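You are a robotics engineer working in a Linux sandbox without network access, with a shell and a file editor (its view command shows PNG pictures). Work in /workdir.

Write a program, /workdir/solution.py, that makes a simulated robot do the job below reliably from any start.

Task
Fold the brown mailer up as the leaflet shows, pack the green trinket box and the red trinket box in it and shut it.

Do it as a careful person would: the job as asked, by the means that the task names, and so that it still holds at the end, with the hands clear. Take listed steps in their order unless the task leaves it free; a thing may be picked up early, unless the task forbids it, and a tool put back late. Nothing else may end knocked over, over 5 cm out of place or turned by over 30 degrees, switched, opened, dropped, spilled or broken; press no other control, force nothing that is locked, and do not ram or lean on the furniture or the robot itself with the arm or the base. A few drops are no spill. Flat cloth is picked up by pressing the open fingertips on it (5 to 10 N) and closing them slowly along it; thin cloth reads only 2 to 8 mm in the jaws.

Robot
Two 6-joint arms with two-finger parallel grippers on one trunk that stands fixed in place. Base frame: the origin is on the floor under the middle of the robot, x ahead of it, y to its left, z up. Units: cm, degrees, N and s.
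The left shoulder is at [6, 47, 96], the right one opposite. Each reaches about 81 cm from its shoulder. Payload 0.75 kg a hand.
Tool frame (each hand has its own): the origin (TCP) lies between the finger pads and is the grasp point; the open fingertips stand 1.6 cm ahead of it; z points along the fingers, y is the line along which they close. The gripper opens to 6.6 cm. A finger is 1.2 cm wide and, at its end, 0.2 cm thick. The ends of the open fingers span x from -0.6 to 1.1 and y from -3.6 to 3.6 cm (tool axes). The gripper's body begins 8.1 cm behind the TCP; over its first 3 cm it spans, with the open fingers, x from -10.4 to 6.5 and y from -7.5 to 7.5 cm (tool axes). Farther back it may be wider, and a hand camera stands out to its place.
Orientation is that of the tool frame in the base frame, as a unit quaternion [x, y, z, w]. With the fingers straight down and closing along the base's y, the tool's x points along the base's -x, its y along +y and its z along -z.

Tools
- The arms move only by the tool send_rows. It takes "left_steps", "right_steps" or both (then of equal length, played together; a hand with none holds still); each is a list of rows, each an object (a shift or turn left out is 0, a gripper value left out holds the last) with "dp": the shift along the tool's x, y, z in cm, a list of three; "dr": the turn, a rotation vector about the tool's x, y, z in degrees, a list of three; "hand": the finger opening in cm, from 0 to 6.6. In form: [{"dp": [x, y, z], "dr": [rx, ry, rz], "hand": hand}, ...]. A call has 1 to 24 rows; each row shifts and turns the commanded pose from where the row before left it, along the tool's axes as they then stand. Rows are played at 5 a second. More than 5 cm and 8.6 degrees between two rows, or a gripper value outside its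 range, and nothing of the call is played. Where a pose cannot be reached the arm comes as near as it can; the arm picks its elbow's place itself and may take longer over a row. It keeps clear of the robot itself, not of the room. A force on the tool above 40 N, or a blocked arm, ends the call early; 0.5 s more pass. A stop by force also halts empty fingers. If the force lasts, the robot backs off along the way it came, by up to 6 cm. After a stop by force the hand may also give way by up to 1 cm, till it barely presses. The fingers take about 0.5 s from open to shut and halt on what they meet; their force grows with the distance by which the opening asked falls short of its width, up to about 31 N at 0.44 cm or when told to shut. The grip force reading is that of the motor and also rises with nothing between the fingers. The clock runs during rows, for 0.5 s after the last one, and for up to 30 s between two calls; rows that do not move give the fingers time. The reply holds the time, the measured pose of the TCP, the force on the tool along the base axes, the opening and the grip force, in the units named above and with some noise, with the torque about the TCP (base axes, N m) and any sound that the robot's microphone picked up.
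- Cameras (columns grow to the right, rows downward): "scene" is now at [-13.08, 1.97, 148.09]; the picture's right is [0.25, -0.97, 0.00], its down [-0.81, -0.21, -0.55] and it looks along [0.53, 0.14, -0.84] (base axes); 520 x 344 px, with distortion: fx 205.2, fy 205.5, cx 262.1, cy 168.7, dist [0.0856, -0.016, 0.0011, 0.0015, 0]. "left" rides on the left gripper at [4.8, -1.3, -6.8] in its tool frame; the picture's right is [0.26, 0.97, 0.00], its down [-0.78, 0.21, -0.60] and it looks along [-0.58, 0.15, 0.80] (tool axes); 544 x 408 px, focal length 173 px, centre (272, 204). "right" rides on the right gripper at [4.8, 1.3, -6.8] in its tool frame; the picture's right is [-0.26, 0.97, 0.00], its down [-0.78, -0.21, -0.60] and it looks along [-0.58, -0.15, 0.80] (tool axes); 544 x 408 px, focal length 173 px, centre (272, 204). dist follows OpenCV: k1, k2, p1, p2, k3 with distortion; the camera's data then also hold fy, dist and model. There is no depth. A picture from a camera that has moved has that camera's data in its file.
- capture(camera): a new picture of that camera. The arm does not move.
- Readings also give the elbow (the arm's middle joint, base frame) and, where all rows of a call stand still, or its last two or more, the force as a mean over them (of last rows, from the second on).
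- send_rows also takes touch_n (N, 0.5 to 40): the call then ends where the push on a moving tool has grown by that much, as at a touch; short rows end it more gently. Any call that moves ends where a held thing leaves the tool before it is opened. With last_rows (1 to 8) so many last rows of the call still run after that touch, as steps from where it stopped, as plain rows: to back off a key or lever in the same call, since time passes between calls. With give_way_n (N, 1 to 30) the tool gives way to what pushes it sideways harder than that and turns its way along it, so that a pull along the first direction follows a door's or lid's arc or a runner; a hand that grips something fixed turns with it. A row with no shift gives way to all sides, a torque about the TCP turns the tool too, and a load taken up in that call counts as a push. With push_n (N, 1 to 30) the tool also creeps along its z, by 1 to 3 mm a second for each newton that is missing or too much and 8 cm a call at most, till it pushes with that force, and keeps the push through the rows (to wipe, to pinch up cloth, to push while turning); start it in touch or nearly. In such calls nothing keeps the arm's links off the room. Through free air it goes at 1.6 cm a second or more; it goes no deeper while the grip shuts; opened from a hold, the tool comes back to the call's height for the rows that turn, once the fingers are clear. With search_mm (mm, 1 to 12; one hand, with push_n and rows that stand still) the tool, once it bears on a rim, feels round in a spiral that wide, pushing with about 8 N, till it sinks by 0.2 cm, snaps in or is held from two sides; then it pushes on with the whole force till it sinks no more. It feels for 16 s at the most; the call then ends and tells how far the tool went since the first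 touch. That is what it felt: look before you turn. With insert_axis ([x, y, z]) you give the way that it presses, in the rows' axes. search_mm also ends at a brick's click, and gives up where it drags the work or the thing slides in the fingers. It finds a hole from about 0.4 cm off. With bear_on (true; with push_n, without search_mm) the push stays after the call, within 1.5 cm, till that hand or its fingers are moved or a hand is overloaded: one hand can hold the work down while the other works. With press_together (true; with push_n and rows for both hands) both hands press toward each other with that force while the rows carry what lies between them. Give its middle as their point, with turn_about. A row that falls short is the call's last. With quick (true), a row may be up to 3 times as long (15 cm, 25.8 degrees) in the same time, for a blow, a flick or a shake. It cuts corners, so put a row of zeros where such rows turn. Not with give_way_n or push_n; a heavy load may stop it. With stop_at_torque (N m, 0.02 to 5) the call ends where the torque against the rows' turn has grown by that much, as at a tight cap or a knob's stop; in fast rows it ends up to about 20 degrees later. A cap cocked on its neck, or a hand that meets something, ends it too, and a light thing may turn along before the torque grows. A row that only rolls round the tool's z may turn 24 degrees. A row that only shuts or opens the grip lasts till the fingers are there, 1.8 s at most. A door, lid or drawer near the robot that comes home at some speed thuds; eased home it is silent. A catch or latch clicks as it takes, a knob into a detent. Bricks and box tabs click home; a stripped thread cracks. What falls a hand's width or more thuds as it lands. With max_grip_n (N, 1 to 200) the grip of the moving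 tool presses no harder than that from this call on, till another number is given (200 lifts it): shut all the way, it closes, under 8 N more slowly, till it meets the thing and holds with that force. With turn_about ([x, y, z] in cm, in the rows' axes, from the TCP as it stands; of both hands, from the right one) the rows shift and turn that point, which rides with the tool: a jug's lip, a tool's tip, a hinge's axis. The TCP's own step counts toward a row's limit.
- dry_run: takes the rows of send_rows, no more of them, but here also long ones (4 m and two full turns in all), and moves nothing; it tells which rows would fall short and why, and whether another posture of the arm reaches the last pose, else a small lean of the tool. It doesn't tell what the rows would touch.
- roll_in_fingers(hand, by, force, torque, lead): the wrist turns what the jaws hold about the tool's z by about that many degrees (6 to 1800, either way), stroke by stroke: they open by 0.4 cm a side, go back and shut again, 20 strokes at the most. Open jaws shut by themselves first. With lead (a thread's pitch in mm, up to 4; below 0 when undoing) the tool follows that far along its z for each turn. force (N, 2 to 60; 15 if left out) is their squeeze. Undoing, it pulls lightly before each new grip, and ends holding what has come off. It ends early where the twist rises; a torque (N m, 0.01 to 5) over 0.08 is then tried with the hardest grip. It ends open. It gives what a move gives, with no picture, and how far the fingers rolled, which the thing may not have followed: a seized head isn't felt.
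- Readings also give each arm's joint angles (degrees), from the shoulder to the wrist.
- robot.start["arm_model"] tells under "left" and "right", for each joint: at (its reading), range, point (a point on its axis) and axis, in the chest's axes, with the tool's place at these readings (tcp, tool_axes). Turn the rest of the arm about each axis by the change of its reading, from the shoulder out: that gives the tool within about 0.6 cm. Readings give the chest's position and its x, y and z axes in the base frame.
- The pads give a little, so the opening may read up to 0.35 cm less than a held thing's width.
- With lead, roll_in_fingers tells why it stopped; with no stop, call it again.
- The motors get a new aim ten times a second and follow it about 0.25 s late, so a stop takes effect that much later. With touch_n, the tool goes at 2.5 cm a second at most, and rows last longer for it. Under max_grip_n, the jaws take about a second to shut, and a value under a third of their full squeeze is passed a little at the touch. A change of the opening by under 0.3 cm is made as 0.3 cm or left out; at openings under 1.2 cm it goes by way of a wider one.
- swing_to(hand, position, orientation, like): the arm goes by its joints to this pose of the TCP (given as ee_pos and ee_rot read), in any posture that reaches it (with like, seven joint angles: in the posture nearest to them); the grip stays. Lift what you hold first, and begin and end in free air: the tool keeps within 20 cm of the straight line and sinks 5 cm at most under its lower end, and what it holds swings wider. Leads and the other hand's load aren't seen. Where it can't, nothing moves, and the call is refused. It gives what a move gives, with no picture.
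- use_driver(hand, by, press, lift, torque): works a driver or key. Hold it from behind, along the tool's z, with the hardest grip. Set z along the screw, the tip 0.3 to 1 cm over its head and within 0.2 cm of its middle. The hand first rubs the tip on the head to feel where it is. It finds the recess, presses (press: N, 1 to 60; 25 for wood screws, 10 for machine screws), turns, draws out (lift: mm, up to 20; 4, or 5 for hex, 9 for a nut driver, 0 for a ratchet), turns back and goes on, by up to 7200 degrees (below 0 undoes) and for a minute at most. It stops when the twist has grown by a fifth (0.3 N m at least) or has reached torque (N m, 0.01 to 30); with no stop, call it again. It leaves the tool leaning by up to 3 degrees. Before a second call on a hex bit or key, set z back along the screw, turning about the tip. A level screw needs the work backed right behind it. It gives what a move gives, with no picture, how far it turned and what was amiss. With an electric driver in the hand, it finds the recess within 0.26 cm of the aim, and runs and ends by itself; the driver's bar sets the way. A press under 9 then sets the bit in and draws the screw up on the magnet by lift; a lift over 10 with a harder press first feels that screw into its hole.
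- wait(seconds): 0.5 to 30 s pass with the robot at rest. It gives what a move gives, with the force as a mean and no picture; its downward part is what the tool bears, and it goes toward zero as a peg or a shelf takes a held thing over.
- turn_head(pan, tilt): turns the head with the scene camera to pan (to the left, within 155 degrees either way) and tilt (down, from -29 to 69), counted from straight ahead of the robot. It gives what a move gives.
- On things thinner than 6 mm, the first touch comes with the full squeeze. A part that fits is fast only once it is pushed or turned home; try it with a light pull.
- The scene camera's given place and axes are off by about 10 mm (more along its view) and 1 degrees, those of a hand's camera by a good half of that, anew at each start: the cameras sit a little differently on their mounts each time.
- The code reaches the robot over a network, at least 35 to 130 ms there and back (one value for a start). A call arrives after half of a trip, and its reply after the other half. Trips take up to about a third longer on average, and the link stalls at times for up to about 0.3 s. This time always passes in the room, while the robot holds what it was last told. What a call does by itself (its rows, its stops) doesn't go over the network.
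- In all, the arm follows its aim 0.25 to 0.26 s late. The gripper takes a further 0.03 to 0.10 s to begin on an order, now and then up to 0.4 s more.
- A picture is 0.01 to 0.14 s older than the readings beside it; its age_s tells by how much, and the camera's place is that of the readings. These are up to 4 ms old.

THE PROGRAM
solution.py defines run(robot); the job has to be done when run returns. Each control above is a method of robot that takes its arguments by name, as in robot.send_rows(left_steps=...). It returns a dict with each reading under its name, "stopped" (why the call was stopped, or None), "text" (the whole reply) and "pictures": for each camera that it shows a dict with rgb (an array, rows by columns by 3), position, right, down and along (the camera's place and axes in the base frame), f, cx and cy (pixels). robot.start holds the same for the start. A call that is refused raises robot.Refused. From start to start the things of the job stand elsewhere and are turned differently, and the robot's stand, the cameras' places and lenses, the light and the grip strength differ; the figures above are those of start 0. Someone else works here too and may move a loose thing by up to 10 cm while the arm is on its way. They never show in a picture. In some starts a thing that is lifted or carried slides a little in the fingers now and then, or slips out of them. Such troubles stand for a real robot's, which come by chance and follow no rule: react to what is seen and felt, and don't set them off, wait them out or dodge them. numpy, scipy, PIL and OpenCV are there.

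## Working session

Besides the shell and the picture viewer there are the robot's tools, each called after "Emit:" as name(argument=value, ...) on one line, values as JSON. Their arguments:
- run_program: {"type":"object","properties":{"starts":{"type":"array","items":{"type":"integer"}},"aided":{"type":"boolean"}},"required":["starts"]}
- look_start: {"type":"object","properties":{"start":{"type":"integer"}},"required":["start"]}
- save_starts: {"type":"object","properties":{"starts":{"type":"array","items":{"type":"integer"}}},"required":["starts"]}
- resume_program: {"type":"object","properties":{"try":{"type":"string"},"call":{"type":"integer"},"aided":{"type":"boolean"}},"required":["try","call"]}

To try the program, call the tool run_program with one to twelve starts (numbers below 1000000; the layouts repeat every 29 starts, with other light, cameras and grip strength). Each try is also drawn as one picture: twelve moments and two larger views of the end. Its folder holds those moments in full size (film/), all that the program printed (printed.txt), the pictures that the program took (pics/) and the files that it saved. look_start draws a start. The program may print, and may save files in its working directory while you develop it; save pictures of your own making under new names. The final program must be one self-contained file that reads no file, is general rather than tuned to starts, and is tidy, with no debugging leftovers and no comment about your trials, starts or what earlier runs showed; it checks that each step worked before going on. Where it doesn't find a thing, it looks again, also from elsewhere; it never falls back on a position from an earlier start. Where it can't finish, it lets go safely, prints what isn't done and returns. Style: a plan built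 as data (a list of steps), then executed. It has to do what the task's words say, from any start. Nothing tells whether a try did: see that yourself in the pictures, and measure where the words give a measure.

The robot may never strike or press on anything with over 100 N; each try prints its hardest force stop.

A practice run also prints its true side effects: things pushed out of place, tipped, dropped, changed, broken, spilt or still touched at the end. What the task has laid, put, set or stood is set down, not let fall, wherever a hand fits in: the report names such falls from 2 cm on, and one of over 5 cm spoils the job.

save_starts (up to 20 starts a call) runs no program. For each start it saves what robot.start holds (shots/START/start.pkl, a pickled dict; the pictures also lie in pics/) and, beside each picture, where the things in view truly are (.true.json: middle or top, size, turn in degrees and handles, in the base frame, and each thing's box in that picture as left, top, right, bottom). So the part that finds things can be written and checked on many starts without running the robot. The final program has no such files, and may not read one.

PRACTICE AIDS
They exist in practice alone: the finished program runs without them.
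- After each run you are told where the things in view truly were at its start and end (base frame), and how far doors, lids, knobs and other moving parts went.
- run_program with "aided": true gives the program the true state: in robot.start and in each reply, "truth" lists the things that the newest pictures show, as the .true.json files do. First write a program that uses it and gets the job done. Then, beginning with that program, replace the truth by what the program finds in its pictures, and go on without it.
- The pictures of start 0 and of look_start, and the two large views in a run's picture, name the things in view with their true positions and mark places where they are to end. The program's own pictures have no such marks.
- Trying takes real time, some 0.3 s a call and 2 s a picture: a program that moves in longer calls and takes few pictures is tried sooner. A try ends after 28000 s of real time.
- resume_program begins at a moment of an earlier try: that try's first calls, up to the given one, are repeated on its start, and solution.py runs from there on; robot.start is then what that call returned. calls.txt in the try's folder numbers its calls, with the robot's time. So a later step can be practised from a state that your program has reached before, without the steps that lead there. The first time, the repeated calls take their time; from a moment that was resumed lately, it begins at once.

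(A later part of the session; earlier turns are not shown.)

View /tmp/ends3.png

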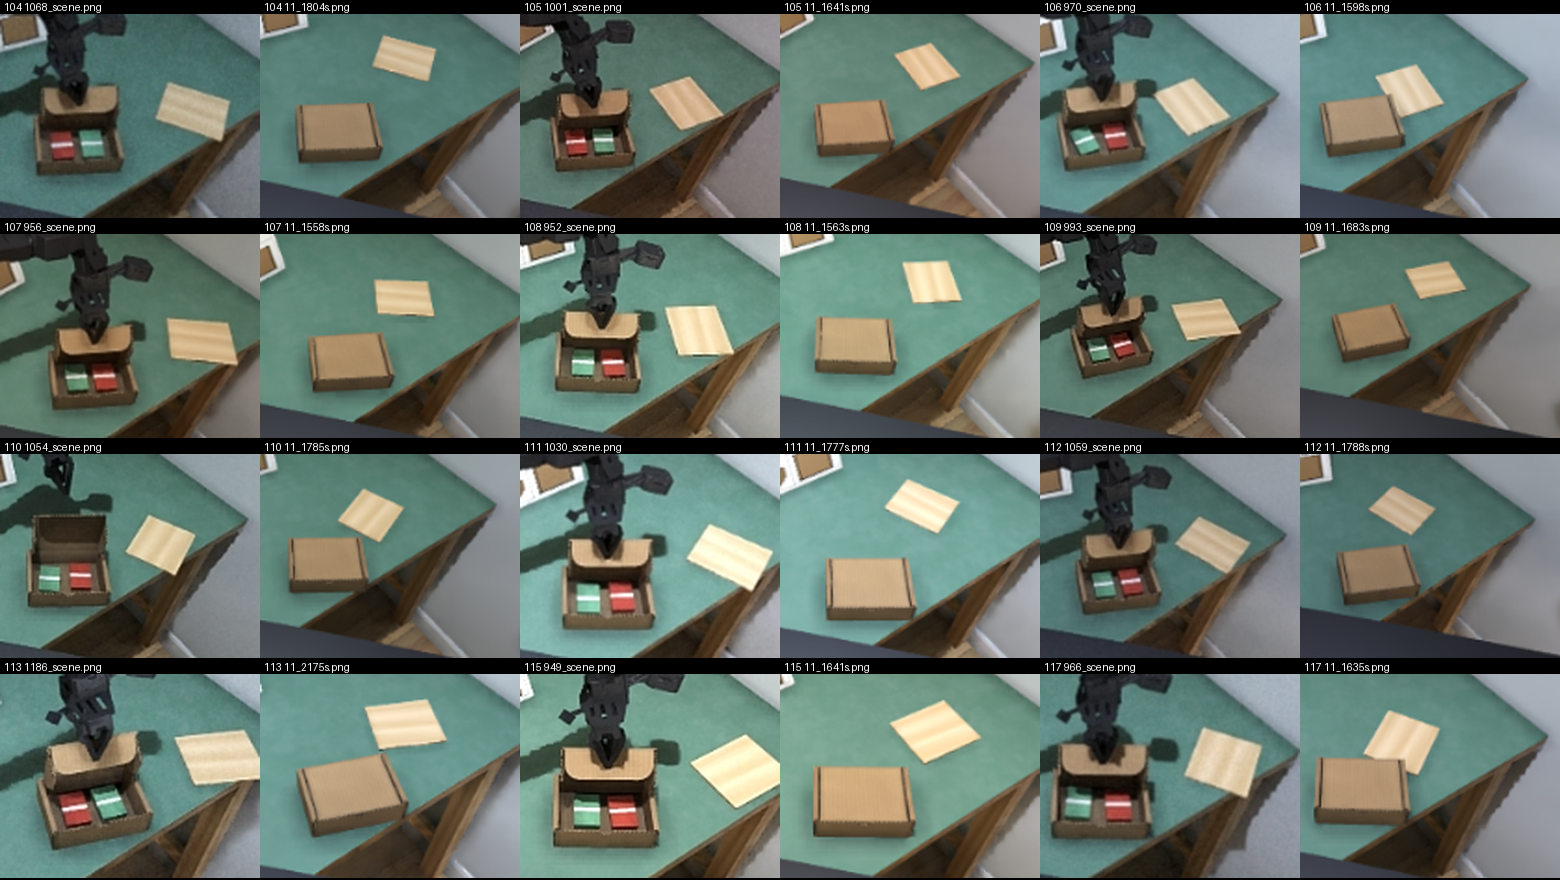

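```bash
cd /workdir && cat > /tmp/all.py <<'EOF'
import sys,glob,os
from PIL import Image, ImageDraw
d=sys.argv[1]; lo,hi,step=map(int,sys.argv[3:6]); box=tuple(map(int,sys.argv[6:10])) or (190,90,400,240)
L=[l.split() for l in open(d+'/calls.txt')]
caps=[(int(l[0]),float(l[1])) for l in L if l[-1]=='capture']
files=sorted(glob.glob(d+'/pics/*.png'),key=lambda f:int(os.path.basename(f).split('_')[0]))[3:]
P=[(c,t,f) for (c,t),f in zip(caps,files) if 'scene' in f and lo<=t<=hi][::step]
W,H=box[2]-box[0],box[3]-box[1]; cols=1680//W; S=Image.new('RGB',(cols*W,(len(P)+cols-1)//cols*H))
for i,(c,t,f) in enumerate(P):
    im=Image.open(f).convert('RGB').crop(box); ImageDraw.Draw(im).text((2,2),'%d %ds'%(c,t),fill=(255,255,0)); S.paste(im,(i%cols*W,i//cols*H))
S.save(sys.argv[2]); print(len(P))
EOF
python3 /tmp/all.py runs/079_start113 /tmp/s113.png 0 3000 2; for r in runs/07[89]_start*; do echo -n "$(basename $r):$(ls $r/pics/*scene.png | wc -l) "; done
```

```text
48
078_start100:74 078_start101:77 078_start102:77 078_start103:77 078_start114:82 078_start119:88 078_start94:79 078_start95:74 078_start96:76 078_start97:81 078_start98:82 078_start99:75 079_start104:83 079_start105:77 079_start106:74 079_start107:77 079_start108:72 079_start109:77 079_start110:82 079_start111:80 079_start112:83 079_start113:96 079_start115:77 079_start117:77 
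```

View /tmp/s113.png

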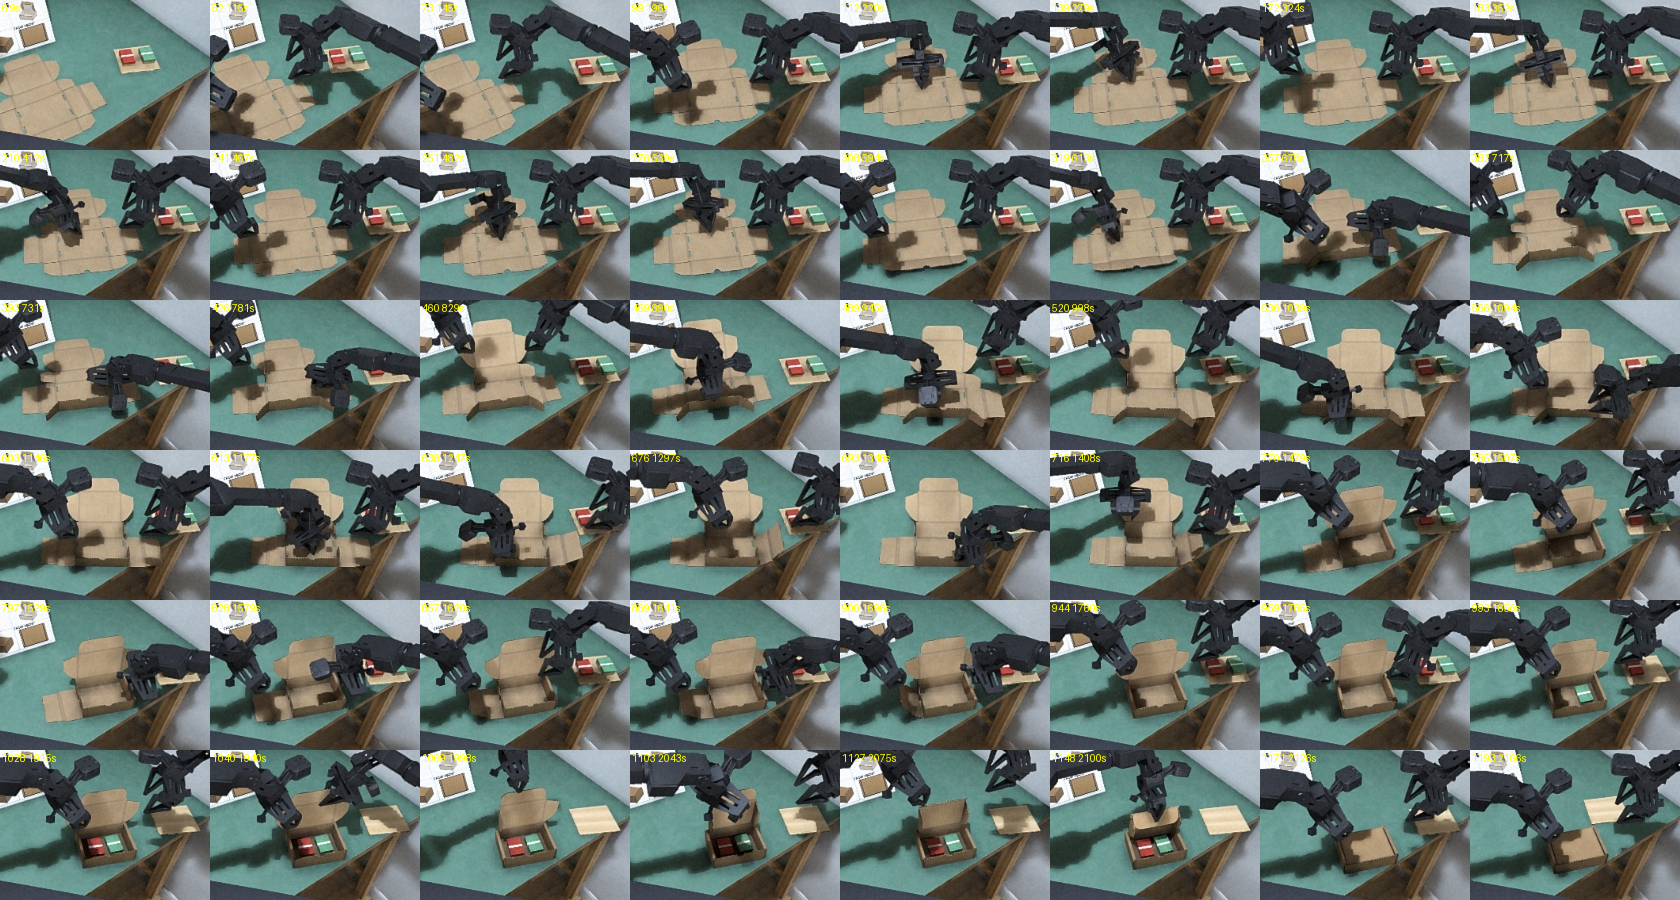

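```bash
cd /workdir && cmp solution.py final_078.py && echo same && python3 -m py_compile solution.py && echo compiles && wc -l solution.py && grep -nE "open\(|pickle|np\.load|imread|imwrite|\.save\(|truth" solution.py; grep -niE "#.*(start [0-9]|trial|run [0-9]|debug|todo)" solution.py; echo checked
```

```text
same
compiles
3770 solution.py
2424:def plan_open(rig, world):
checked
```

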